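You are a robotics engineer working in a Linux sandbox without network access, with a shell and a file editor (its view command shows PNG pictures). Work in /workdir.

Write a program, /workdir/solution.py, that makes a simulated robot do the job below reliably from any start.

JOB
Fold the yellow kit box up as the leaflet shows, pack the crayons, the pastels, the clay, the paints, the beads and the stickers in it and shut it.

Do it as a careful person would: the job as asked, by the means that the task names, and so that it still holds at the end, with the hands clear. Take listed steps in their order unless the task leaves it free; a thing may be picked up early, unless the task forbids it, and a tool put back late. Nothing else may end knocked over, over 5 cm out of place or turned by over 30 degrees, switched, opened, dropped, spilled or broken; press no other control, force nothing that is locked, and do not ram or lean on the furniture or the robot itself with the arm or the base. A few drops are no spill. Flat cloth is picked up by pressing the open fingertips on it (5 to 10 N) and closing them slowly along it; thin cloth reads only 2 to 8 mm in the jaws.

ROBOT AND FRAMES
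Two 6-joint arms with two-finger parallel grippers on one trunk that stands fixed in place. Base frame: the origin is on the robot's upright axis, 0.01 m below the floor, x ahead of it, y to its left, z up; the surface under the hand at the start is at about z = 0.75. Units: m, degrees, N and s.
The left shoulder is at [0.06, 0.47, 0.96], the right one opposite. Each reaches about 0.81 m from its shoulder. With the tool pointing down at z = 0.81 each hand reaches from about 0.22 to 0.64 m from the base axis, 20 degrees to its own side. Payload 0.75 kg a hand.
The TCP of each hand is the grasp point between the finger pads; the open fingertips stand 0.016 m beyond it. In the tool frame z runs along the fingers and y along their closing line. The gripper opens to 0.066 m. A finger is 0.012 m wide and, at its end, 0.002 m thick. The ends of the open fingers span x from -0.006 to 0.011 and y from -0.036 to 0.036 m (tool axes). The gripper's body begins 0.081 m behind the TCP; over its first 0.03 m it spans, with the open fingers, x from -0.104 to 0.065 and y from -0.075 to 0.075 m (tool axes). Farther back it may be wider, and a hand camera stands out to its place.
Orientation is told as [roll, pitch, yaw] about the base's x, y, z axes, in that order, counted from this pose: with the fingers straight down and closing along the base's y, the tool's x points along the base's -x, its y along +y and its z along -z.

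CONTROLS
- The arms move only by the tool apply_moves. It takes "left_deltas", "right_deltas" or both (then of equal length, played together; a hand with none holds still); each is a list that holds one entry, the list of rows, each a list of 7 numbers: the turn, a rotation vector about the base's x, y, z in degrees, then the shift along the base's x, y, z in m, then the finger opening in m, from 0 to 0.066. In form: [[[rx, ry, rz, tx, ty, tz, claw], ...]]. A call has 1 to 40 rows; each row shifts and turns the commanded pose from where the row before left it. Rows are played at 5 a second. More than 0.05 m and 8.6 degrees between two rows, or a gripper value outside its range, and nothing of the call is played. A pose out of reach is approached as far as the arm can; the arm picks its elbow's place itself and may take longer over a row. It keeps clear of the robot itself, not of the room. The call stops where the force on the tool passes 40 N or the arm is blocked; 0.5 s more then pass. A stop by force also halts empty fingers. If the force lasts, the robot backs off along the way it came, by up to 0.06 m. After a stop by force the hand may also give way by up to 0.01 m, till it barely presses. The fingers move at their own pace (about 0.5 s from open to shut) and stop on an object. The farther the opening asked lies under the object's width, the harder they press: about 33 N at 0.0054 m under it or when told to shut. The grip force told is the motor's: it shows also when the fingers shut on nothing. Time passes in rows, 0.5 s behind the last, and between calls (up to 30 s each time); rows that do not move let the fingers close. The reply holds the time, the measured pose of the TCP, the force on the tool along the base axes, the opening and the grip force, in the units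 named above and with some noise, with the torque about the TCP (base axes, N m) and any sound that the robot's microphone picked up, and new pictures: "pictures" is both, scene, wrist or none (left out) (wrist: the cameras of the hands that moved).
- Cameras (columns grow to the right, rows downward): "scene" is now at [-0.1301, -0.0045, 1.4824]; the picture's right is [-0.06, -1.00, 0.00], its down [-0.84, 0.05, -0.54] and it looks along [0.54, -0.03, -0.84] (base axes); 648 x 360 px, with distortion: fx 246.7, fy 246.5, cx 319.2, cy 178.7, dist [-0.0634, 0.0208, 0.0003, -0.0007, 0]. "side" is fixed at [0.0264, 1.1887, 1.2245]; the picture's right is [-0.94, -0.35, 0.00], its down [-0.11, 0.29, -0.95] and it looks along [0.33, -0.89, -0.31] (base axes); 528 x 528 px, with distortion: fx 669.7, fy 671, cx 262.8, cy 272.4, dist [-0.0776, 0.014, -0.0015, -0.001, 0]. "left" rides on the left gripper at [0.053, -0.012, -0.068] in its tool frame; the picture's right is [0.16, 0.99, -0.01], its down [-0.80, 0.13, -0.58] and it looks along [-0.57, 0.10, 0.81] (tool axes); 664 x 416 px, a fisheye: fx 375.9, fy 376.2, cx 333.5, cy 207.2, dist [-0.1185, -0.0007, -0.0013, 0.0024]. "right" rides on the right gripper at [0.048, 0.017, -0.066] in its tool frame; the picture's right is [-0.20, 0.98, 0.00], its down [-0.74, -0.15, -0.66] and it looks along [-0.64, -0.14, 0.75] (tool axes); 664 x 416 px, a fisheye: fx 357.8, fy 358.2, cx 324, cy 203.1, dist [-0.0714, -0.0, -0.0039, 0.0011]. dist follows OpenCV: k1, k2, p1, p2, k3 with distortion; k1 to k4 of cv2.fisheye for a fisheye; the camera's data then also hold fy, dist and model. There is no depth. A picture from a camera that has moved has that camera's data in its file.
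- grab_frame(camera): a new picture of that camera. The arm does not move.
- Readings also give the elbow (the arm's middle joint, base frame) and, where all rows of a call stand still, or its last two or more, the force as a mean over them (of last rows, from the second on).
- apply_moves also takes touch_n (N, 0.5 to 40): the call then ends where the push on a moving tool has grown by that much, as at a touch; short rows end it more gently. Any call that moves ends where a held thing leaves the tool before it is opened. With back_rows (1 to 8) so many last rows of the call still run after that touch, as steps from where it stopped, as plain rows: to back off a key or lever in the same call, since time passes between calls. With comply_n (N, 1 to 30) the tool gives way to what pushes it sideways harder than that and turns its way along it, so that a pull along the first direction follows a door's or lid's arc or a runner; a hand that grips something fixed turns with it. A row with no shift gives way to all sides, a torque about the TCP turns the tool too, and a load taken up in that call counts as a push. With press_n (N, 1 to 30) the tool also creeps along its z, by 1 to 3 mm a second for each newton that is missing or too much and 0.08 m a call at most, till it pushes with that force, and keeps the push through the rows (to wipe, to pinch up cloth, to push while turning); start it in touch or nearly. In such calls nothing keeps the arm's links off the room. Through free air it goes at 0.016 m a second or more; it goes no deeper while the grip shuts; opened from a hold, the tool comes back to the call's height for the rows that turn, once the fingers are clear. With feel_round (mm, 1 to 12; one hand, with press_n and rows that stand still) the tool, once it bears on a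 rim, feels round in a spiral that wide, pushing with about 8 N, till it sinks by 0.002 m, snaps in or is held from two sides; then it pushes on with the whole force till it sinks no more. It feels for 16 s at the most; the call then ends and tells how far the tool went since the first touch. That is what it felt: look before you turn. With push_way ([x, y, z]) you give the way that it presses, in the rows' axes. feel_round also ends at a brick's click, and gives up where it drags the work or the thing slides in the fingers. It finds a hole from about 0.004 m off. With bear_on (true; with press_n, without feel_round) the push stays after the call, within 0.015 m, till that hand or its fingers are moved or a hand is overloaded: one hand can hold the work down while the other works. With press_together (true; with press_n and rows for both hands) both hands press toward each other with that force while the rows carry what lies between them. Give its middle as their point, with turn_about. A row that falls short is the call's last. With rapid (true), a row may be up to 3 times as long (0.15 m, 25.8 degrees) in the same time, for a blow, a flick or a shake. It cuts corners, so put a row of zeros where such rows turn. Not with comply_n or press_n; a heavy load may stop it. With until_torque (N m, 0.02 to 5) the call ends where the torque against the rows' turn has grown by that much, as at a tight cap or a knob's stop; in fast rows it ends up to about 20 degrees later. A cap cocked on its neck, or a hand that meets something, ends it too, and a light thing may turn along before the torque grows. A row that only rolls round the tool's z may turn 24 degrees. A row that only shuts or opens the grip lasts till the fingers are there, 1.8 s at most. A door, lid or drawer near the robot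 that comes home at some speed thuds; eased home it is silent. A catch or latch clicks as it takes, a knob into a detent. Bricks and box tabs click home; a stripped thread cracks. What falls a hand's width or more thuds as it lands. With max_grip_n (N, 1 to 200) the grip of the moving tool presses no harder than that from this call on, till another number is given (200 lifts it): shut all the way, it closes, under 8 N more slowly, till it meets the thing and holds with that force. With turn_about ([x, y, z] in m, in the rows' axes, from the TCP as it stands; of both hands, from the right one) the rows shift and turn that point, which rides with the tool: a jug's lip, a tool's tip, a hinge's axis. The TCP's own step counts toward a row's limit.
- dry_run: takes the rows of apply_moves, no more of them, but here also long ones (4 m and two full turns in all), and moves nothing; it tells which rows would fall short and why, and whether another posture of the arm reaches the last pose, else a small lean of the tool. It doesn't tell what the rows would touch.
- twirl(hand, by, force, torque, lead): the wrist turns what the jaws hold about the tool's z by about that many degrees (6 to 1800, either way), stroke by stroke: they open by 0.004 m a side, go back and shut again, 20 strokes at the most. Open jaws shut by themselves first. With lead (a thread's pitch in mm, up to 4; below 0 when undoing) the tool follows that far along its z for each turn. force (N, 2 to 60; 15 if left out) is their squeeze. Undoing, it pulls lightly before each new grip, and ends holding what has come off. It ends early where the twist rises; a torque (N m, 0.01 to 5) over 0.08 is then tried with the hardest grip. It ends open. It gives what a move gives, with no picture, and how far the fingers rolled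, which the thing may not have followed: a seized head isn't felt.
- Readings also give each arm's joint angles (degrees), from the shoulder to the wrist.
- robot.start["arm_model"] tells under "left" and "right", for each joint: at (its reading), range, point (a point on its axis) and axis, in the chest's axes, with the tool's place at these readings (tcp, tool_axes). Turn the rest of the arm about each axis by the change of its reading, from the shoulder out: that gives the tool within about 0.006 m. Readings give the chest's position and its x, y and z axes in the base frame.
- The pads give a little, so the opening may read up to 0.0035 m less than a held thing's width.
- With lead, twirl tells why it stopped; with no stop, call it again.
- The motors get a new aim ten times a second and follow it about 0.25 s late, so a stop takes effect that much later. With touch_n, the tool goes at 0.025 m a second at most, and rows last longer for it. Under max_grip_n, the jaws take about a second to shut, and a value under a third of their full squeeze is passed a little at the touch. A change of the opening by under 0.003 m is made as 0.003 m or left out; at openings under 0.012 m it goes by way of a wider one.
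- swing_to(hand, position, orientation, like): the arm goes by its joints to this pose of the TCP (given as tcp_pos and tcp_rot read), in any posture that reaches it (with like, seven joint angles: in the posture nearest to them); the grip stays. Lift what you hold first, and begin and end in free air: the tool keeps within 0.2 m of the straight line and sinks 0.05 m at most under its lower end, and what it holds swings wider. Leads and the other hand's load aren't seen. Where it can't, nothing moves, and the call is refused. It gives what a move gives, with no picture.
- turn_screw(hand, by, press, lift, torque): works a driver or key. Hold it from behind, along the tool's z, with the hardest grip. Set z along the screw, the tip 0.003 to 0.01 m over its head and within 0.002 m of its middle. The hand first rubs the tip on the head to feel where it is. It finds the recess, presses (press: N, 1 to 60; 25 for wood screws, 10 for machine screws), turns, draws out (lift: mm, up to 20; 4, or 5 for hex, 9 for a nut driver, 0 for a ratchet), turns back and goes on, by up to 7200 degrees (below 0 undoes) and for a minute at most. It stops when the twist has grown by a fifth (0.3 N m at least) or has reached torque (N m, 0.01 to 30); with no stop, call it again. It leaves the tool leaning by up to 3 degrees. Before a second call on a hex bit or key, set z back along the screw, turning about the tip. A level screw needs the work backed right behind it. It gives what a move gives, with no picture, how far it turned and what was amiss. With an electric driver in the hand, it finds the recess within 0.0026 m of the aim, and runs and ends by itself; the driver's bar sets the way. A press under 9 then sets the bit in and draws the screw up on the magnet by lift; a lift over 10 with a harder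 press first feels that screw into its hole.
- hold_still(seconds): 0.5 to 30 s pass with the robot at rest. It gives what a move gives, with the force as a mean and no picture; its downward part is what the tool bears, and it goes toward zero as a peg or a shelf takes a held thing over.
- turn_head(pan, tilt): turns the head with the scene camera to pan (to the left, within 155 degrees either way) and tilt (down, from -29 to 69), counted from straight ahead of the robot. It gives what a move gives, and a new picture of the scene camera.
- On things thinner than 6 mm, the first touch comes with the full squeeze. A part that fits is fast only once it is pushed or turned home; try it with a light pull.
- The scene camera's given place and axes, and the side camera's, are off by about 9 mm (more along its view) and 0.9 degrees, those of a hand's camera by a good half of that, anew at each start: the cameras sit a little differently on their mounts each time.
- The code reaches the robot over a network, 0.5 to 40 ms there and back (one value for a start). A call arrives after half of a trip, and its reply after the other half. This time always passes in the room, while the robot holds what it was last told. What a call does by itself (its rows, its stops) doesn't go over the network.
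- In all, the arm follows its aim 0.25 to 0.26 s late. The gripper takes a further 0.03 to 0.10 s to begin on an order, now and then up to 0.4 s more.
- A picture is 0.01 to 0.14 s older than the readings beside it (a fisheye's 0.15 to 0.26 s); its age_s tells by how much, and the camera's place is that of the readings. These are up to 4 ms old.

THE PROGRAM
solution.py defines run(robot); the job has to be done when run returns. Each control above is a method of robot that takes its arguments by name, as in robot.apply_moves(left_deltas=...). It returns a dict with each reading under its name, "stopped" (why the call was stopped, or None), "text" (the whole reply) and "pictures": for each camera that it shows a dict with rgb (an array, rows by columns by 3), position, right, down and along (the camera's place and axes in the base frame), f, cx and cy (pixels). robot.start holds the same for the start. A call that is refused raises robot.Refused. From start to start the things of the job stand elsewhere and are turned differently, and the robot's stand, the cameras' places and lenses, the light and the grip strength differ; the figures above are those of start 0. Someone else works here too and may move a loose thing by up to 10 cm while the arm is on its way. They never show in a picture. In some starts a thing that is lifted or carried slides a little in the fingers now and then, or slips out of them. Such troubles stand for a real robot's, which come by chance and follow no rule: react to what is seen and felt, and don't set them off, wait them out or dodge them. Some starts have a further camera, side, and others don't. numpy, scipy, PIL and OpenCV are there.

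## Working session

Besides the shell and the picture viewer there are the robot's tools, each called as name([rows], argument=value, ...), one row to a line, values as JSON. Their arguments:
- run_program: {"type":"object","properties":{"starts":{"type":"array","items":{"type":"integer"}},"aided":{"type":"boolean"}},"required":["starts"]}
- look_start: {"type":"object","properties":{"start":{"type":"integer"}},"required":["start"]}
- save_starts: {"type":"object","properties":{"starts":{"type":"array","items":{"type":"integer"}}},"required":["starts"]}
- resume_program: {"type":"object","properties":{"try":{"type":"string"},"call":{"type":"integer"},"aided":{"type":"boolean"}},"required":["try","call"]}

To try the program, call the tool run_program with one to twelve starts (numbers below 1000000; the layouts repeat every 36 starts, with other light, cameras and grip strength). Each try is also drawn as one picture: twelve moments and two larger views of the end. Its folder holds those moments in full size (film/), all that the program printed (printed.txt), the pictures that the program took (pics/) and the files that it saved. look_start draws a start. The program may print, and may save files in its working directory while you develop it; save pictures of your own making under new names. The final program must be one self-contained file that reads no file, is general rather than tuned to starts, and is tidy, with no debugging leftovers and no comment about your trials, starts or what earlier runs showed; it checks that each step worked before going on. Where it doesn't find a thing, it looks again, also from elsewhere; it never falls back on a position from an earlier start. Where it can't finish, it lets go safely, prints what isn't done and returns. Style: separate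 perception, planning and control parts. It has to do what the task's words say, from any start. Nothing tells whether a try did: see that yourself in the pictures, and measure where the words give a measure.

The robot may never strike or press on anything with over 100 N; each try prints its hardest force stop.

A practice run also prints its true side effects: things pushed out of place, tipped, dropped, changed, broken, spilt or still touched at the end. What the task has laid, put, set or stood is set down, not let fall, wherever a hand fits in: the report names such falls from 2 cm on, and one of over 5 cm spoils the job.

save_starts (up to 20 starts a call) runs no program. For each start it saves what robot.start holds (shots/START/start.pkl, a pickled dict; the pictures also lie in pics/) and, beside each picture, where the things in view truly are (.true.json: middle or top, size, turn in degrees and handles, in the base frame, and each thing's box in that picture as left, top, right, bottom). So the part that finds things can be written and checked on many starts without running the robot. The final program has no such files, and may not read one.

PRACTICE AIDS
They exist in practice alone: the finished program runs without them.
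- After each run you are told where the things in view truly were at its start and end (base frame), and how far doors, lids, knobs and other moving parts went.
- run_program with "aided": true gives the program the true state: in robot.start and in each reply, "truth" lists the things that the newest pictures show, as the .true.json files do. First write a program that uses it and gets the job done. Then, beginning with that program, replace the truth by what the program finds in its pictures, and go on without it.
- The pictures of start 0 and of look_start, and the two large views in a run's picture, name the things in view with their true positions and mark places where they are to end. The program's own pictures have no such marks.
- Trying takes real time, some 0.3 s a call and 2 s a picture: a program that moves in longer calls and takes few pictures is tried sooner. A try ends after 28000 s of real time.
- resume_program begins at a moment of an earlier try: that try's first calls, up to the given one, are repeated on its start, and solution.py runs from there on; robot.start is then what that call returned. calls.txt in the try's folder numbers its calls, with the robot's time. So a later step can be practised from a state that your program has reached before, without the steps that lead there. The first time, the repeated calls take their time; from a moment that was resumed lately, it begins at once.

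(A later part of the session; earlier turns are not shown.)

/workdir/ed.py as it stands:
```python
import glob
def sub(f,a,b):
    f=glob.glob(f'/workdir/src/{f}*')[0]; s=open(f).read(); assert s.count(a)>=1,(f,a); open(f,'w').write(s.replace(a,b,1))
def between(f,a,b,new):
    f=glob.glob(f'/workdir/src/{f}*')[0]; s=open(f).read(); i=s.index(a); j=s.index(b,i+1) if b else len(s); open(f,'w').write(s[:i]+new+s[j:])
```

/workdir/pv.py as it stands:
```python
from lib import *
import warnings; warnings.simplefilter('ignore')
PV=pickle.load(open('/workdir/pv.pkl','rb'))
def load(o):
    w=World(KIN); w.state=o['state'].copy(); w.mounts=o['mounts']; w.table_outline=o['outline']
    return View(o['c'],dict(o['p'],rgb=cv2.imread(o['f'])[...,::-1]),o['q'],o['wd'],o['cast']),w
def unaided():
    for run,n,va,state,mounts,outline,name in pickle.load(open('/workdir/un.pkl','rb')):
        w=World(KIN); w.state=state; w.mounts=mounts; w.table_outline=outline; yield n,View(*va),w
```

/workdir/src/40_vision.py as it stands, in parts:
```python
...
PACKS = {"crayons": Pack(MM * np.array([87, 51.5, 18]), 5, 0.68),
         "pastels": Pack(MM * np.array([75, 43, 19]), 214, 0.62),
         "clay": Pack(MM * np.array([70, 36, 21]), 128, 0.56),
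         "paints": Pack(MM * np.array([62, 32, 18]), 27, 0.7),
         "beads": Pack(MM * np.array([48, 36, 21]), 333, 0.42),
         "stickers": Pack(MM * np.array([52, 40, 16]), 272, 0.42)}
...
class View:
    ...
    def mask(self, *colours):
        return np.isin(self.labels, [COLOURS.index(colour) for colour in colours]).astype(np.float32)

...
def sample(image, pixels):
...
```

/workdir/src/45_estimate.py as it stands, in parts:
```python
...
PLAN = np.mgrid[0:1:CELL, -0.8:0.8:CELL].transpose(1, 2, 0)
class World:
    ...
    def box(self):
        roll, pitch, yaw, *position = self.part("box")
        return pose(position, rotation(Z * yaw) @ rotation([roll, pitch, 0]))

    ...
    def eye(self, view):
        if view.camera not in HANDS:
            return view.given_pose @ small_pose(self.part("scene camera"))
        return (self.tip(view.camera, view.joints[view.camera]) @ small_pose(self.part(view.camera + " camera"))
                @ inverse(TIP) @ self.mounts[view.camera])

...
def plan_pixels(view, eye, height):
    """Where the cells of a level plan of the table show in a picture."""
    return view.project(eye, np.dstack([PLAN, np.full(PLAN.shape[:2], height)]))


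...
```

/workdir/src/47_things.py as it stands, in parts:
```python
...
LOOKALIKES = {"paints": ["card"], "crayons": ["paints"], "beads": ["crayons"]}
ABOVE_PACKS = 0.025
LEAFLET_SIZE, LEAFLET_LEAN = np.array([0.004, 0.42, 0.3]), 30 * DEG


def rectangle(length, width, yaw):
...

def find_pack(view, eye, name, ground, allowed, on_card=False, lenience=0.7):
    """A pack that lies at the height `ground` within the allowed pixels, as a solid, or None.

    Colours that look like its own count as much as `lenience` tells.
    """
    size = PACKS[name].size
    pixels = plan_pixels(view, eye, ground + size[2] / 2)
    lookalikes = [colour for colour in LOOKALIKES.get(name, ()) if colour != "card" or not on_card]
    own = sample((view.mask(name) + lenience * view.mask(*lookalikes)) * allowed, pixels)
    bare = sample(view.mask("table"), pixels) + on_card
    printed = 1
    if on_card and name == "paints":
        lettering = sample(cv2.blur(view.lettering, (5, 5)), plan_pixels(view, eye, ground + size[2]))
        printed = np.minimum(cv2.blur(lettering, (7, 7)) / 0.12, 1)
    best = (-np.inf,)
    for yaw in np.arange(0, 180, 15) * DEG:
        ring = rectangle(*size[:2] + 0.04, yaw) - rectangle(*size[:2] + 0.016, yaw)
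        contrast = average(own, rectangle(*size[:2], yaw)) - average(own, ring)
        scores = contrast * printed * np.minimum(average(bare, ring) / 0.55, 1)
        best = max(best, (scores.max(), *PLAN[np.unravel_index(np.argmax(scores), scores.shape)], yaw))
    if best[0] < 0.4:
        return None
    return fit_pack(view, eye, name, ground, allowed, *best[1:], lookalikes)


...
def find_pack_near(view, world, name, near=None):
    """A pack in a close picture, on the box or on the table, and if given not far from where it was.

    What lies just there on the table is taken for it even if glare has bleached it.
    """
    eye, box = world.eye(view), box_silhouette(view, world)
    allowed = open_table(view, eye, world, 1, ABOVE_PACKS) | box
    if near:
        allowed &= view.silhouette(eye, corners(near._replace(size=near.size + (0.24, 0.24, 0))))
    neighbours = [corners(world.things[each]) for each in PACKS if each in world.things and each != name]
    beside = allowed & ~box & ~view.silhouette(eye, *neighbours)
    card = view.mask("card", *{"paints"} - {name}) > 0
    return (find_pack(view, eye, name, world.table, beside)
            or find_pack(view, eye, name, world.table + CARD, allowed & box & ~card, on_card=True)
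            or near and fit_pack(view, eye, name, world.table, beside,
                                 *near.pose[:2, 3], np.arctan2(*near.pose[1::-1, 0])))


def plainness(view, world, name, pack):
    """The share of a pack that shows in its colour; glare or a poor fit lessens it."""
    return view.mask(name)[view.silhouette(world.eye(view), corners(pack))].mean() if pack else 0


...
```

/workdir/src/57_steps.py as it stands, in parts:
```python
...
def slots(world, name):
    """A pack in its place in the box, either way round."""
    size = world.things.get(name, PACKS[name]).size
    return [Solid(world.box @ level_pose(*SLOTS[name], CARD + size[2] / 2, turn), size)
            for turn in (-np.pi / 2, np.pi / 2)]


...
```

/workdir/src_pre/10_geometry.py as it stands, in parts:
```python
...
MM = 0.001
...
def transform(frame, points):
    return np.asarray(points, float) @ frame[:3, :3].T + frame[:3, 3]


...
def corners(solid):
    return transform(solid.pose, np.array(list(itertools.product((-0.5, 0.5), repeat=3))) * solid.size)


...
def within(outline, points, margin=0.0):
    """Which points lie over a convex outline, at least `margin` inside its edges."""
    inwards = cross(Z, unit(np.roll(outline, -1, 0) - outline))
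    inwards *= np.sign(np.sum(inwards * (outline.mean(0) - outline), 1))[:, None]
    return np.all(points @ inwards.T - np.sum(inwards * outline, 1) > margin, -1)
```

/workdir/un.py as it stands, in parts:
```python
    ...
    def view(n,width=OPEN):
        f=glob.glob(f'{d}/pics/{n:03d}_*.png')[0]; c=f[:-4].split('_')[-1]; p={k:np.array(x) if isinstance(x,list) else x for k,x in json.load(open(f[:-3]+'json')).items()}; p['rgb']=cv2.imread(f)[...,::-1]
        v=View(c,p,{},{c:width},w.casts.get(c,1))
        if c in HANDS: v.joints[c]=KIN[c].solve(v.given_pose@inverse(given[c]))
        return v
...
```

```bash
cd /workdir && cat src/60_control.py
```

```text
# ======================================================================================
# Control
# ======================================================================================
Row = namedtuple("Row", "q width load heading", defaults=(None,))


class Servo:
    """Leads one soft arm's command by its sag and its friction, so that the joints arrive where they should."""

    def __init__(self, kinematics, reply):
        self.kinematics = kinematics
        self.read(reply)
        self.target = Row(self.q, OPEN, NO_LOAD)
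        self.lean, self.bias = np.zeros(6), np.zeros(6)
        self.command = kinematics.forward(self.aim(self.q) + START_LEAD)

    def read(self, reply):
        self.q = self.kinematics.read_joints(reply)
        self.width = reply[self.kinematics.hand + "_width"]
        self.force = np.array(reply[self.kinematics.hand + "_wrist_force"])

    def aim(self, q):
        load = self.kinematics.gravity_load(q)
        return q - SAG_PER_LOAD * load + self.lean * (FRICTION + FRICTION_PER_LOAD * np.abs(load)) + self.bias

    def loaded(self, row):
        return row.q + self.kinematics.deflection(row.q, row.load)

    def advance(self, row):
        """The robot's row of seven numbers that leads on to this target."""
        loaded = self.loaded(row)
        if row.heading is None:
            change = (loaded - self.loaded(self.target)) / (0.04 * DEG) + (loaded - row.q) / (0.5 * DEG)
        else:
            ahead = pose(MM * row.heading) @ self.kinematics.forward(row.q)
            change = 0.25 * np.sign(self.kinematics.solve(ahead, row.q) - row.q)
        self.lean = np.clip(self.lean + change, -1, 1)
        self.bias *= np.exp(-np.abs(row.q - self.target.q)[:5].max() / (40 * DEG))
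        command = self.kinematics.forward(self.aim(loaded))
        turn = rotation_vector(command[:3, :3] @ self.command[:3, :3].T) / DEG
        deltas = np.r_[turn, command[:3, 3] - self.command[:3, 3], row.width]
        self.target, self.command = row, command
        return deltas

    def pieces(self, rows, deltas):
        """Into how many rows each row has to be cut. A hand that presses hard, or is to, goes in small steps."""
        turns, shifts = deltas[:, :3], deltas[:, 3:6]
        deeper = -shifts @ unit(self.force) * (np.linalg.norm(self.force) > 20)
        lower = -shifts[:, 2] * [row.load[2] < -5.5 for row in rows]
        sizes = (np.linalg.norm(turns, axis=1) / 8.5, np.linalg.norm(shifts, axis=1) / 0.049,
                 deeper / (3 * MM), lower / (5 * MM))
        return np.maximum(np.ceil(np.max(sizes, 0)), 1).astype(int)

    def correct(self):
        """Learns from where the joints came to rest in free air."""
        error = self.target.q - self.q
        off = np.abs(error) > DEG * np.array([0.08, 0.08, 0.12, 0.2, 0.2, 0.5])
        self.bias += np.clip(error, -DEG, DEG) * off * np.where(error * self.lean > 0, 0.8, 0.3)
        self.lean = np.sign(error) * off

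    def recover(self):
        """After a stop the robot has put its command back to where the arm stands."""
        self.target = Row(self.q, self.target.width, NO_LOAD)
        self.lean, self.bias = np.zeros(6), np.zeros(6)
        self.command = self.kinematics.forward(self.aim(self.q))


class Arms:
    """Moves the fingertips of both hands along true paths and takes pictures."""

    def __init__(self, robot, world):
        self.robot, self.world = robot, world
        self.servos = {hand: Servo(world.kinematics[hand], robot.start) for hand in HANDS}
        self.offsets = dict.fromkeys(HANDS, 0 * Z)  # what a hand has learnt by touch; added to its waypoints
        self.clicks, self.overloaded = 0, []

    def tip(self, hand):
        return self.world.tip(hand, self.servos[hand].q)

    def target(self, hand):
        return self.world.tip(hand, self.servos[hand].target.q)

    def miss(self, hand):
        return self.tip(hand)[:3, 3] - self.target(hand)[:3, 3]

    def lower_finger(self, hand):
        tip, width = self.tip(hand), self.servos[hand].width
        return tip[:3, 3] - np.sign(tip[2, 1]) * tip[:3, 1] * width / 2

    def views(self, reply):
        joints = {hand: servo.q for hand, servo in self.servos.items()}
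        widths = {hand: servo.width for hand, servo in self.servos.items()}
        return [View(camera, picture, joints, widths, self.world.casts.get(camera, 1))
                for camera, picture in reply["pictures"].items() if camera != "side"]

    def look(self, *cameras):
        return [view for camera in cameras for view in self.views(self.robot.grab_frame(camera=camera))]

    def note(self, reply):
        """Takes in the readings of a reply; raises if the robot stopped."""
        self.clicks += reply["text"].count("click")
        for servo in self.servos.values():
            servo.read(reply)
            if reply["stopped"]:
                servo.recover()
        if reply["stopped"]:
            self.overloaded = re.findall(r"(\w+) hand\): the force", reply["stopped"])
            raise (Slip if "left the tool" in reply["stopped"] else Failure)(reply["stopped"])
        return reply

    def wait(self, seconds):
        self.note(self.robot.hold_still(seconds=seconds))

    def play(self, rows, rest=0, carrying=False, **options):
        """Plays equally long lists of rows, one for each hand that moves. A slip ends them only if `carrying`."""
        rows = {hand: part + part[-1:] * rest for hand, part in rows.items()}
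        deltas = np.array([[self.servos[hand].advance(row) for row in part] for hand, part in rows.items()])
        pieces = np.max([self.servos[hand].pieces(rows[hand], part) for hand, part in zip(rows, deltas)], 0)
        deltas[..., :6] /= pieces[None, :, None]
        deltas = np.round(np.repeat(deltas, pieces, 1), 9)
        both = {hand: rows.get(hand, [servo.target] * len(pieces)) for hand, servo in self.servos.items()}
        for first in range(0, deltas.shape[1], 40):
            lists = {hand + "_deltas": [part[first:first + 40].tolist()] for hand, part in zip(rows, deltas)}
            try:
                self.note(self.robot.apply_moves(**lists, **options))
            except Slip as stop:
                if carrying:
                    raise
                played = first + int(re.findall(r"row (\d+)", f"{stop} row 40")[0])
                done = min(np.searchsorted(np.cumsum(pieces), played), len(pieces) - 1)
                remainder = {hand: part[done:] for hand, part in both.items()}
                return self.play(remainder, carrying=len(pieces) == 1, **options)

    def move(self, paths, rest=0, **options):
        """Follows straight lines through waypoints; the hands reach their n-th waypoints together."""
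        rows = {hand: [self.servos[hand].target] for hand in paths}
        for leg in zip(*([shifted(goal, self.offsets[hand]) for goal in path] for hand, path in paths.items())):
            starts = [self.world.tip(hand, rows[hand][-1].q) for hand in paths]
            count = 1
            for start, goal in zip(starts, leg):
                distance, angle = separation(start, goal.tip)
                count = max(count, int(np.ceil(max(distance / goal.pace, angle / min(7 * DEG, 8 * goal.pace)) - 0.2)))
            for hand, start, goal in zip(paths, starts, leg):
                before = rows[hand][-1]
                for share in np.arange(1, count + 1) / count:
                    q = self.world.joints_for(hand, blend(start, goal.tip, share), rows[hand][-1].q)
                    if q[2] < KINK + DEG or np.any(q < JOINT_RANGE[0]) or np.any(q > JOINT_RANGE[1]):
                        raise Failure(f"the {hand} hand cannot reach its way")
                    rows[hand].append(Row(q, before.width + share * (goal.width - before.width),
                                          before.load + share * (goal.load - before.load), goal.heading))
        self.play({hand: part[1:] for hand, part in rows.items()}, rest, **options)

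    def land(self, goals):
        """Lets the hands sink under their waypoints' loads till they bear; later moves keep to the height found."""
        self.offsets.update({hand: self.offsets[hand] * [1, 1, 0] + LANDING * Z for hand in goals})
        for _ in range(8):
            if not goals:
                return
            self.move({hand: [goal] for hand, goal in goals.items()}, rest=1)
            for hand in goals:
                self.offsets[hand] = self.offsets[hand] + self.miss(hand) * Z
            goals = {hand: goal for hand, goal in goals.items() if abs(self.miss(hand)[2]) > 0.5 * MM}

    def swing(self, goals, rest=0, carrying=False):
        """Moves by the joints through free air; `goals` holds joint angles and an opening for a hand."""
        self.offsets.update(dict.fromkeys(goals, 0 * Z))
        before = {hand: self.servos[hand].target[:2] for hand in HANDS}
        rows = {hand: [] for hand in HANDS}
        for station in Room(self.world).route(before, goals):
            count = 0
            for hand in HANDS:
                tips = [self.world.tip(hand, q) for q in np.linspace(before[hand][0], station[hand][0], 9)]
                distance, angle = 8 * np.max([separation(a, b) for a, b in zip(tips, tips[1:])], 0)
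                count = max(count, int(np.ceil(max(distance / 0.042, angle / (8 * DEG), 1e-3))))
            for hand in HANDS:
                rows[hand] += [Row(q, station[hand][1], NO_LOAD)
                               for q in np.linspace(before[hand][0], station[hand][0], count + 1)[1:]]
            before = station
        self.play({hand: rows[hand] for hand in goals}, rest, carrying)

    def station(self, hand, waypoint):
        return self.world.joints_for(hand, waypoint.tip), waypoint.width

    def first_stations(self, *plans):
        return {plan.hand: self.station(plan.hand, plan.stroke["approach"][0]) for plan in plans}

    def back_off(self):
        """After a stop: both hands let go and rise, the higher one first."""
        room = Room(self.world)
        for hand in sorted(HANDS, key=lambda hand: -self.tip(hand)[2, 3]):
            servo = self.servos[hand]
            rows = [Row(q, min(servo.width + 0.016, OPEN), NO_LOAD)
                    for q in np.linspace(servo.q, room.lifted(hand, servo.q, 0.07, 0), 8)]
            with suppress(Failure):
                self.play({hand: rows[:1] * 2 + rows}, max_grip_n=200)

    def settle(self, *hands, within=1.5 * MM):
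        """Works off what is left of the hands' errors in free air."""
        for _ in range(4):
            off = [hand for hand in hands if np.linalg.norm(self.miss(hand)) > within]
            if not off:
                return
            for hand in off:
                self.servos[hand].correct()
            self.play({hand: [self.servos[hand].target] for hand in off}, rest=1)
```

```bash
cd /workdir && cat build.py src/devwrap.py src/e7.py src/e19.py && ls runs | tail -30
```

```text
import sys,glob,pickle,base64
# build.py exp.py [calN | run mark]
def mark_at(f,name):
    P=pickle.load(open(f,'rb'))
    if name in P['marks']: return dict(P['marks'][name],name=name)
    n=int(name); k,M=[(k,m) for k,m in P['marks'].items() if m['n']<=n][-1]; L={e['n']:e for e in P['log']}
    e=[L[j] for j in sorted(L) if j<=n and 'time_s' in L[j]][-1]; S=L[n]['servo'] if L[n] is not e else {h:dict(v,q=L[n+1]['servo'][h]['q'],w=L[n+1]['servo'][h]['w']) for h,v in e['servo'].items()}
    return dict(M,name=k,n=n,world=(L[n+1]['state'],*M['world'][1:]),things=L[n+1].get('things',M['things']),servo={h:dict(v,width=v['w']) for h,v in S.items()})
src=''.join(open(f).read() for f in sorted(glob.glob('src/[0-9]*.py')))
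if len(sys.argv)>1:
    M={}
    if len(sys.argv)==3: M=dict(world=pickle.load(open(sys.argv[2]+'.pkl','rb')))
    if len(sys.argv)==4:
        f=glob.glob(f'runs/{sys.argv[2]}*/log.pkl')[0]; M=mark_at(f,sys.argv[3]); print('resume',f.split('/')[1],'call',M['n'])
    i=sys.argv[2][3:] if len(sys.argv)==3 else f.split('/')[1].split('start')[1] if len(sys.argv)==4 else ''
    if M.get('offset') is None and glob.glob(f'off{i}.pkl'): M['offset']=pickle.load(open(f'off{i}.pkl','rb'))
    if len(sys.argv)==4 and not M.get('casts'): M['casts']=pickle.load(open('casts.pkl','rb')).get(int(i),{})
    src+='\n\nSAVED=%r\n'%base64.b64encode(pickle.dumps(M)).decode()+open('src/devwrap.py').read()+open('src/'+sys.argv[1]).read()
else: src=''.join(l for l in src.splitlines(True) if 'R.say(' not in l)
compile(src,'s','exec'); open('solution.py','w').write(src.rstrip()+'\n')
import pickle, time, base64, traceback
np.set_printoptions(precision=1, suppress=True, linewidth=200)
class Recorder:
    """dev only: logs every call and checkpoints"""
    def __init__(s, robot, n0=0):
        s.r = robot; s.start = robot.start; s.Refused = robot.Refused; s.n = n0; s.log = []; s.marks = {}; s.ctx = None; s.truth = robot.start.get('truth'); s.lines = []
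        s.rec('start', {}, robot.start)
    def rec(s, name, kw, res):
        e = {k: v for k, v in res.items() if k not in ('pictures', 'text')}
        e['pictures'] = {c: {k: v for k, v in p.items() if k != 'rgb'} for c, p in res.get('pictures', {}).items()}
        e['extra'] = [l for l in res['text'].split('\n') if not l.startswith(('left', 'right', 'chest', 'head', 'time', 'taken', 'stops so far'))]
        e.update(n=s.n, call=name, kw=kw)
        if e['extra']: s.say('!', ' '.join(e['extra']).replace('the force on the tool passed its limit', 'FORCE').split('the hardest at')[-1][:70])
        if s.ctx:
            a = s.ctx; e['state'] = a.world.state.copy(); e['mounts'] = dict(a.world.mounts); e['things'] = {k: tuple(v) for k, v in a.world.things.items()}
            e['servo'] = {h: dict(q=v.q, w=v.width, target=tuple(v.target), lean=v.lean.copy(), bias=v.bias.copy(), command=v.command) for h, v in a.servos.items()}
        if res.get('truth'): s.truth = res['truth']
        if 'time_s' in res: s.last = res
        s.log.append(e)
    def say(s, *a): s.lines.append(f'[{s.n}] ' + ' '.join(map(str, a)))
    def __getattr__(s, name):
        def f(**kw):
            res = getattr(s.r, name)(**kw); s.n += 1; s.rec(name, kw, res); return res
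        return f
    def mark(s, name, extra=None):
        a = s.ctx
        s.marks[name] = pickle.loads(pickle.dumps(dict(n=s.n, extra=extra, world=(a.world.state, a.world.covariance, a.world.mounts), things={k: tuple(v) for k, v in a.world.things.items()}, offset=s.__dict__.get('offset'), outline=a.world.table_outline, casts=a.world.casts,
            servo={h: dict(q=v.q, width=v.width, target=tuple(v.target), lean=v.lean, bias=v.bias, command=v.command) for h, v in a.servos.items()})))
        s.say('== mark', name, 't', s.last['time_s'] if 'last' in s.__dict__ else '')
    def save(s):
        pickle.dump(dict(log=s.log, marks=s.marks), open('log.pkl', 'wb')); open('say.txt', 'w').write('\n'.join(s.lines) + '\n')
def restore(robot, M):
    rec = Recorder(robot, M.get('n', 0)); w = World({h: Kinematics(h) for h in HANDS})
    if 'world' in M: w.state, w.covariance, w.mounts = M['world']
    w.things = {k: Solid(*v) for k, v in M.get('things', {}).items()}; rec.offset = M.get('offset'); w.table_outline = M.get('outline', w.table_outline); w.casts = M.get('casts', {})
    if 'servo' in M:
        a = Arms.__new__(Arms); a.overloaded = []; a.robot, a.world, a.servos, a.offsets, a.clicks = rec, w, {}, dict.fromkeys(HANDS, 0 * Z), 0
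        for h, d in M['servo'].items():
            v = Servo.__new__(Servo); v.__dict__.update(d, kinematics=w.kinematics[h], target=Row(*d['target'])); a.servos[h] = v
    else: a = Arms(rec, w)
    rec.ctx = a
    global R; R = rec
    return a
def _push(self):
    compliance = np.stack([self.kinematics.deflection(self.q, axis) for axis in np.eye(6)[:3]], 1)
    return np.linalg.lstsq(compliance, self.loaded(self.target) - self.q, rcond=None)[0]
Servo.push = _push; Servo.force = np.zeros(3)
def tell(tag, *hands):
    a = R.ctx; B = inverse(a.world.box)
    for h in hands:
        R.say(tag, h[0], 'at', transform(B, a.tip(h)[:3, 3]) / MM, 'miss', B[:3, :3] @ a.miss(h) / MM, 'push', B[:3, :3] @ a.servos[h].push(), 'F', np.round(B[:3, :3] @ R.last[h + '_wrist_force']).astype(int), 'w %.0f' % (a.servos[h].width / MM))
def short(n): return ''.join(x[0] for x in n.replace('yellow kit box ', '').split())
def snap(tag, *cams):
    for c in cams: R.grab_frame(camera=c)
    if R.truth:
        b = [t for t in R.truth if t['name'] == 'yellow kit box']
        R.say(tag, 'TRUE', *['tilt %s' % t['tilt'] for t in b if t['tilt']], ' '.join(sorted('%s=%.1f' % (short(t['name']), t['now']) for t in R.truth if abs(t.get('now', 0)) > .5 and not (short(t['name']) in ('fw', 'iw', 'wt', 'lfe', 'rfe', 'ls', 'rs') and R.ctx.world.angles['lid flap'] > 1))))
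def run(robot):
    global SAVED
    if robot.start.get('time_s', 1) == 0 and 'MOCK' not in globals(): SAVED = base64.b64encode(pickle.dumps({}))
    a = restore(robot, pickle.loads(base64.b64decode(SAVED)))
    try: experiment(a, a.world)
    except Exception as e: R.say('Traceback', *['%s:%d' % (f.name, f.lineno) for f in traceback.extract_tb(e.__traceback__)[-6:]], repr(e)[:150])
    finally: R.save()
def tool(w, p, pointing, closing, off=0):
    z = unit(pointing); y = unit(np.array(closing) - z * (z @ closing))
    return w.box @ pose(np.array(p) * MM - y * off, np.stack([np.cross(y, z), y, z], 1))
def lean(d, a): return -Z * np.cos(a * DEG) - unit(d) * np.sin(a * DEG)
def now(n): return ([x['now'] for x in R.truth if x['name'].endswith(n)] + [np.nan])[0]
def spy(job, pics=()):
    play, begin = job.play, job.begin
    def wrapped(phase, W=None, *more, **kw):
        if not W: return
        r = play(phase, W, *more, **kw)
        if phase in pics and phase in W.stroke: tell(phase, W.hand); snap(phase, W.hand)
        return r
    def begun(*plans):
        R.say('plan', plans[0].make.func.__name__[:9], *['%s %.2f %s' % (p.hand[0], p.cost, [v for k, v in p.make.keywords.items() if k not in ('motion', 'bend', 'press', 'pack')]) for p in plans]); return begin(*plans)
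    def surveyed(expected=None, before=None, busy=None, survey=job.watcher.survey):
        n = len(R.log); s0 = job.world.state.copy(); views = survey(expected, before, busy); R.log[-1]['survey'] = (s0, expected, before, busy, list(job.world.locked)); check(n, expected); return views
    def inspected(name, near, inspect=job.watcher.inspect):
        p = inspect(name, near); T = [t for t in R.truth or () if t['name'] == name]; w = R.ctx.world
        R.log[-1]['inspect'] = (name, tuple(near), p and tuple(p))
        if p and T and 'MOCK' not in globals():
            c = transform(R.offset, T[0]['centre'])
            R.say('pack', name, 'err', (p.pose[:3, 3] - c) / MM, 'turn %.0f' % ((np.arctan2(p.pose[1, 0], p.pose[0, 0]) / DEG - T[0].get('turn', T[0].get('yaw', 0)) + 45) % 90 - 45), 'w %.0f' % (p.size[1] / MM), 'in box', transform(inverse(w.box), c) / MM)
        else: R.say('pack', name, bool(p), bool(T))
        return p
    job.play, job.begin, job.watcher.survey, job.watcher.inspect = wrapped, begun, surveyed, inspected
    return job
SYNC = False
def check(n, expected):
    w = R.ctx.world; T = list({t['name']: t for e in R.log[n:] if e['pictures'] for t in e.get('truth', ())}.values())
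    if 'MOCK' in globals() or not T: return R.say('seen', *['%s=%.0f' % (short(k), w.angles[k] / DEG) for k in expected or ()])
    A = {t['name'][15:]: t['now'] * DEG for t in T if 'now' in t}
    B = R.offset @ true_pose(T, {**w.angles, **A}); D = inverse(B) @ w.box
    R.say('seen err %.1f %.1f %.1f' % (D[0, 3] / MM, D[1, 3] / MM, D[1, 0] / DEG), *['%s=%.0f/%.0f' % (short(k), w.angles[k] / DEG, A.get(k, np.nan) / DEG) for k in HINGES if k in (expected or ()) or abs(A.get(k, w.angles[k]) - w.angles[k]) > 6 * DEG])
    R.log[-1]['true'] = (B, A, expected)
    if SYNC: w.expect(A); w.state[w.slots['box'][2:5]] = np.arctan2(B[1, 0], B[0, 0]), B[0, 3], B[1, 3]
def true_pose(T, angles):
    F = panel_frames(angles); A = []; B = []
    for t in T:
        n = t['name'].replace('yellow kit box ', '')
        if n == 'yellow kit box': A.append((0, 0)); B.append(t['centre'][:2])
        if n in HINGES: A.append(transform(F[n], PANELS[n].pivot)[:2]); B.append(t['pivot'][:2])
    A = np.array(A); B = np.array(B); a = A - A.mean(0); b = B - B.mean(0)
    M = pose(axes=rotation(Z * np.arctan2((a[:, 0] * b[:, 1] - a[:, 1] * b[:, 0]).sum(), (a * b).sum()))); M[:2, 3] = B.mean(0) - M[:2, :2] @ A.mean(0)
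    return M
def calibrated(a):
    Watcher(a).calibrate(); w = a.world; R.offset = w.box @ inverse(pose(w.table * Z) @ true_pose(R.start['truth'], {})); R.mark('cal')
    T = {t['name']: t for t in R.start['truth']}
    R.say('table %.4f' % w.table, 'leaflet' in w.things, *[(transform(inverse(R.offset), w.things[n].pose[:3, 3]) - T[n]['centre'])[:2] / MM if n in w.things and n in T else n for n in PACKS])
def experiment(a, w):
    j = spy(Job(a), SPY)
    parts = dict(cal=lambda: calibrated(a), **{t: partial(j.fold_box, [g]) for t, g in zip(['s', 'e', 'f1', 'f2', 'b', 'w'], FOLDING)}, p=j.pack_box, l=j.shut_box)
    done = pickle.loads(base64.b64decode(SAVED)).get('name')
    if done in ('f2', 'b', 'w', 'p'): w.locked = list(LOCK_FRONT.outcome); w.expect({k: v * DEG for k, v in LOCK_FRONT.outcome.items()})
    if done == 'p': j.watcher.packed = set(PACKS); j.watcher.survey()
    for tag in list(parts)[list(parts).index(done) + 1 if done else 0:]:
        parts[tag]()
        if tag != 'cal': R.mark(tag)
        if tag == UNTIL: break
SPY = ()
UNTIL = ''
def where(tag, name):
    R.grab_frame(camera='left'); t = [t for t in R.truth if t['name'] == name]; a = R.ctx; B = inverse(a.world.box)
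    R.say(tag, 'tip', transform(B, a.tip('left')[:3, 3]) / MM, 'w %.1f' % (a.servos['left'].width / MM), *[(transform(B @ R.offset, x['centre']) / MM, x.get('tilt')) for x in t])
def experiment(a, w):
    j = Job(a); _, _, take, put = plan_transfer(w, 'crayons', slots(w, 'crayons'))
    j.play('grip', take, max_grip_n=GRIP, rest=7); where('grip', 'crayons')
    j.play('lift', take); where('lift', 'crayons')
    play = a.play
    def pieces(rows, *x, **k):
        a.play = play
        for i in range(0, len(rows['left']), 2):
            play({'left': rows['left'][i:i + 2]}); where('row %d' % i, 'crayons')
    a.play = pieces
    a.swing({'left': a.station('left', put.stroke['lift'][-1])})
GRIP = 10
078_start153
078_start155
078_start156
078_start159
078_start161
078_start162
079_start145
079_start146
079_start148
079_start155
079_start161
079_start164
079_start167
079_start168
079_start170
079_start176
079_start177
079_start179
080_start1008
080_start1009
080_start1010
080_start1011
080_start1012
080_start1013
080_start1014
080_start1015
080_start1016
080_start1017
080_start1018
080_start1019
```

```bash
cd /workdir && python3 - <<'E'
from ed import *
sub('47','''def find_pack(view, eye, name, ground, allowed, on_card=False, lenience=0.7):
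    """A pack that lies at the height `ground` within the allowed pixels, as a solid, or None.

    Colours that look like its own count as much as `lenience` tells.
    """
    size = PACKS[name].size
''','''def find_pack(view, eye, name, ground, allowed, card=None, lenience=0.7):
    """A pack that lies at the height `ground` within the allowed pixels, as a solid, or None.

    It lies on the table unless the outline of some `card` is given. Colours that look like its own count as much as
    `lenience` tells.
    """
    size, on_card = PACKS[name].size, card is not None
''')
sub('47','''    printed = 1
    if on_card and name == "paints":
        lettering = sample(cv2.blur(view.lettering, (5, 5)), plan_pixels(view, eye, ground + size[2]))
        printed = np.minimum(cv2.blur(lettering, (7, 7)) / 0.12, 1)
''','''    likely = within(card, PLAN @ np.eye(2, 3)) if on_card else 1
    if on_card and name == "paints" and V_ & 1:
        lettering = sample(cv2.blur(view.lettering, (5, 5)), plan_pixels(view, eye, ground + size[2]))
        likely = likely * np.minimum(cv2.blur(lettering, (7, 7)) / 0.12, 1)
''')
sub('47','contrast * printed *','contrast * likely *')
sub('47','''    card = view.mask("card", *{"paints"} - {name}) > 0
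''','''    card = view.mask("card", "dark", *{"paints"} - {name}) > 0
    value = view.rgb.max(2)
    if not V_ & 2: card = box.any() and (view.mask("paints") > 0) & (value < 0.7 * np.median(value[box]))
''')
sub('47','allowed & box & ~card, on_card=True)','allowed & box & ~card, transform(world.box, LEVEL_CARD))')
sub('47','ABOVE_PACKS = 0.025\n','ABOVE_PACKS = 0.025\nV_ = int(__import__("os").environ.get("V", 3))\nLEVEL_CARD = np.array([(-0.08, -0.072, 0), (0.08, -0.072, 0), (0.08, 0.31, 0), (-0.08, 0.31, 0)])  # floor to lid\n')
E
cat lib.py | head -20; for v in 3 0; do echo V=$v; V=$v python3 pv2.py; done
```

```text
import os; os.environ['OMP_NUM_THREADS']=os.environ['OPENBLAS_NUM_THREADS']='1'
import glob,pickle,json,sys,time
for f in sorted(glob.glob('/workdir/src/[0-9]*.py')): exec(compile(open(f).read(),f,'exec'))
np.set_printoptions(precision=2,suppress=True,linewidth=200)
from dev import truth,true_box,shot
from plot import plot,grid
KIN={h:Kinematics(h) for h in HANDS}
def views_of(e,cams=('left','right','scene')):
    return [View(c,p,{h:KIN[h].read_joints(e) for h in HANDS},{h:e[h+'_width'] for h in HANDS}) for c,p in e.get('pictures',{}).items() if c in cams]
def logged(run,upto=1e9):
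    """[(entry, View, World)] for every picture that a run took"""
    d=sorted(glob.glob(f'/workdir/runs/{run}*'))[0]; P=pickle.load(open(d+'/log.pkl','rb')); L=P['log']; files=[f for f in sorted(glob.glob(d+'/pics/*.png'),key=lambda f:int(os.path.basename(f).split('_')[0])) if '/000_' not in f and 'side' not in f]
    E=[e for e in L[1:] if e['pictures']]; out=[]
    for e,f in zip(E,files[-len(E):]):
        if e['n']>upto: break
        c=[c for c in e['pictures'] if c!='side'][0]; assert c in f; p=dict(e['pictures'][c],rgb=cv2.imread(f)[...,::-1]); w=World(KIN); w.state=e['state'].copy(); w.mounts=e['mounts']
        out.append((e,View(c,p,{h:e['servo'][h]['q'] for h in HANDS},{h:e['servo'][h]['w'] for h in HANDS}),w))
    return out
_CASTS=pickle.load(open('/workdir/casts.pkl','rb')) if os.path.exists('/workdir/casts.pkl') else {}
def casts_of(path):
V=3
survey not in 188 found 1 phantom 1 8-30 0 median 206.5 [(953, 207, 0.71)]
survey in box 190 found 38 phantom 13 8-30 12 median 14.4 [(8, 38, 0.51), (14, 43, 0.53), (16, 31, 0.55), (106, 50, 0.68), (163, 35, 0.75), (166, 48, 0.58), (217, 47, 0.67), (300, 48, 0.63), (480, 44, 0.64), (540, 32, 0.67), (561, 44, 0.55), (848, 34, 0.71), (944, 30, 0.61)]
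paints not in 0 found 0 phantom 0 8-30 0 median nan []
paints in box 116 found 109 phantom 0 8-30 0 median 3.0 [(13, -1, 0.0), (431, -1, 0.0), (439, -1, 0.0), (658, -1, 0.0), (669, -1, 0.0), (801, -1, 0.0), (813, -1, 0.0)]
other not in 163 found 0 phantom 0 8-30 0 median nan []
other in box 112 found 73 phantom 1 8-30 12 median 5.5 [(796, 35, 0.74)]
715 [ 51. -32.] [ 33. -64.] [69.  1.] 0.91
894 [ 60. -28.] [ 43. -62.] [78.  6.] 0.92
554 [ 54. -41.] [ 38. -72.] [ 70. -11.] 0.92
V=0
survey not in 188 found 3 phantom 3 8-30 0 median 427.3 [(489, 571, 0.32), (509, 427, 0.32), (512, 427, 0.3)]
survey in box 190 found 31 phantom 5 8-30 15 median 14.6 [(106, 55, 0.67), (217, 51, 0.65), (334, 44, 0.47), (848, 33, 0.74), (944, 31, 0.63)]
paints not in 0 found 0 phantom 0 8-30 0 median nan []
paints in box 116 found 105 phantom 0 8-30 6 median 3.4 [(6, -1, 0.0), (13, -1, 0.0), (18, -1, 0.0), (81, -1, 0.0), (95, 8, 0.81), (137, -1, 0.0), (144, 9, 0.78), (370, 17, 0.68), (403, 8, 0.94), (431, -1, 0.0), (439, -1, 0.0), (532, 21, 0.64), (658, -1, 0.0), (669, -1, 0.0)]
other not in 163 found 0 phantom 0 8-30 0 median nan []
other in box 112 found 69 phantom 1 8-30 11 median 5.6 [(492, 30, 0.56)]
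715 [ 52. -30.] [ 35. -61.] [69.  1.] 0.92
894 [ 60. -28.] [ 43. -62.] [77.  6.] 0.92
554 [ 61. -42.] [ 36. -80.] [87. -5.] 0.69
580 [ 57. -37.] [ 36. -71.] [79. -3.] 0.60
583 [ 52. -27.] [ 30. -59.] [74.  5.] 0.58
```

```bash
cd /workdir && cat > pv4.py <<'E'
from pv import *
import lib
from multiprocessing import Pool
def one(i):
    o=PV[i]
    if o['kind'] in ('survey','paints') or i%2: return None
    v,w=load(o); w.things={}; n=o['kind']; s=slots(w,n)[0]; out=[]
    for V in (0,3):
        lib.V_=V; p=find_pack_near(v,w,n,s); out.append(p)
    if not any(out): return None
    if not all(out): return i,n,-1,[bool(p) for p in out],0
    return i,n,cdist(corners(out[0]),corners(out[1])).min(1).max()/MM,[round(float(plainness(v,w,n,p)),2) for p in out],[round(cdist(corners(p),corners(s._replace(size=p.size))).min(1).max()/MM) for p in out]
with Pool(2) as P: Rr=[r for r in P.map(one,range(len(PV)),8) if r]
print(len(Rr),np.percentile([r[2] for r in Rr],[50,90,99]))
for r in Rr:
    if r[2]<0 or r[2]>3: print(r)
E
python3 pv4.py
```

```text
315 [0.1319 1.087  3.6599]
(56, 'crayons', -1, [False, True], 0)
(80, 'clay', np.float64(3.6897914330939954), [0.87, 0.89], [4, 2])
(736, 'clay', np.float64(6.971026814157286), [0.65, 0.7], [2, 7])
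(746, 'clay', -1, [True, False], 0)
(954, 'crayons', np.float64(5.988293131724948), [0.77, 0.79], [1, 4])
(964, 'crayons', np.float64(3.7137949904076395), [0.81, 0.83], [2, 3])
(1074, 'crayons', np.float64(3.475992259943056), [0.76, 0.74], [4, 6])
```

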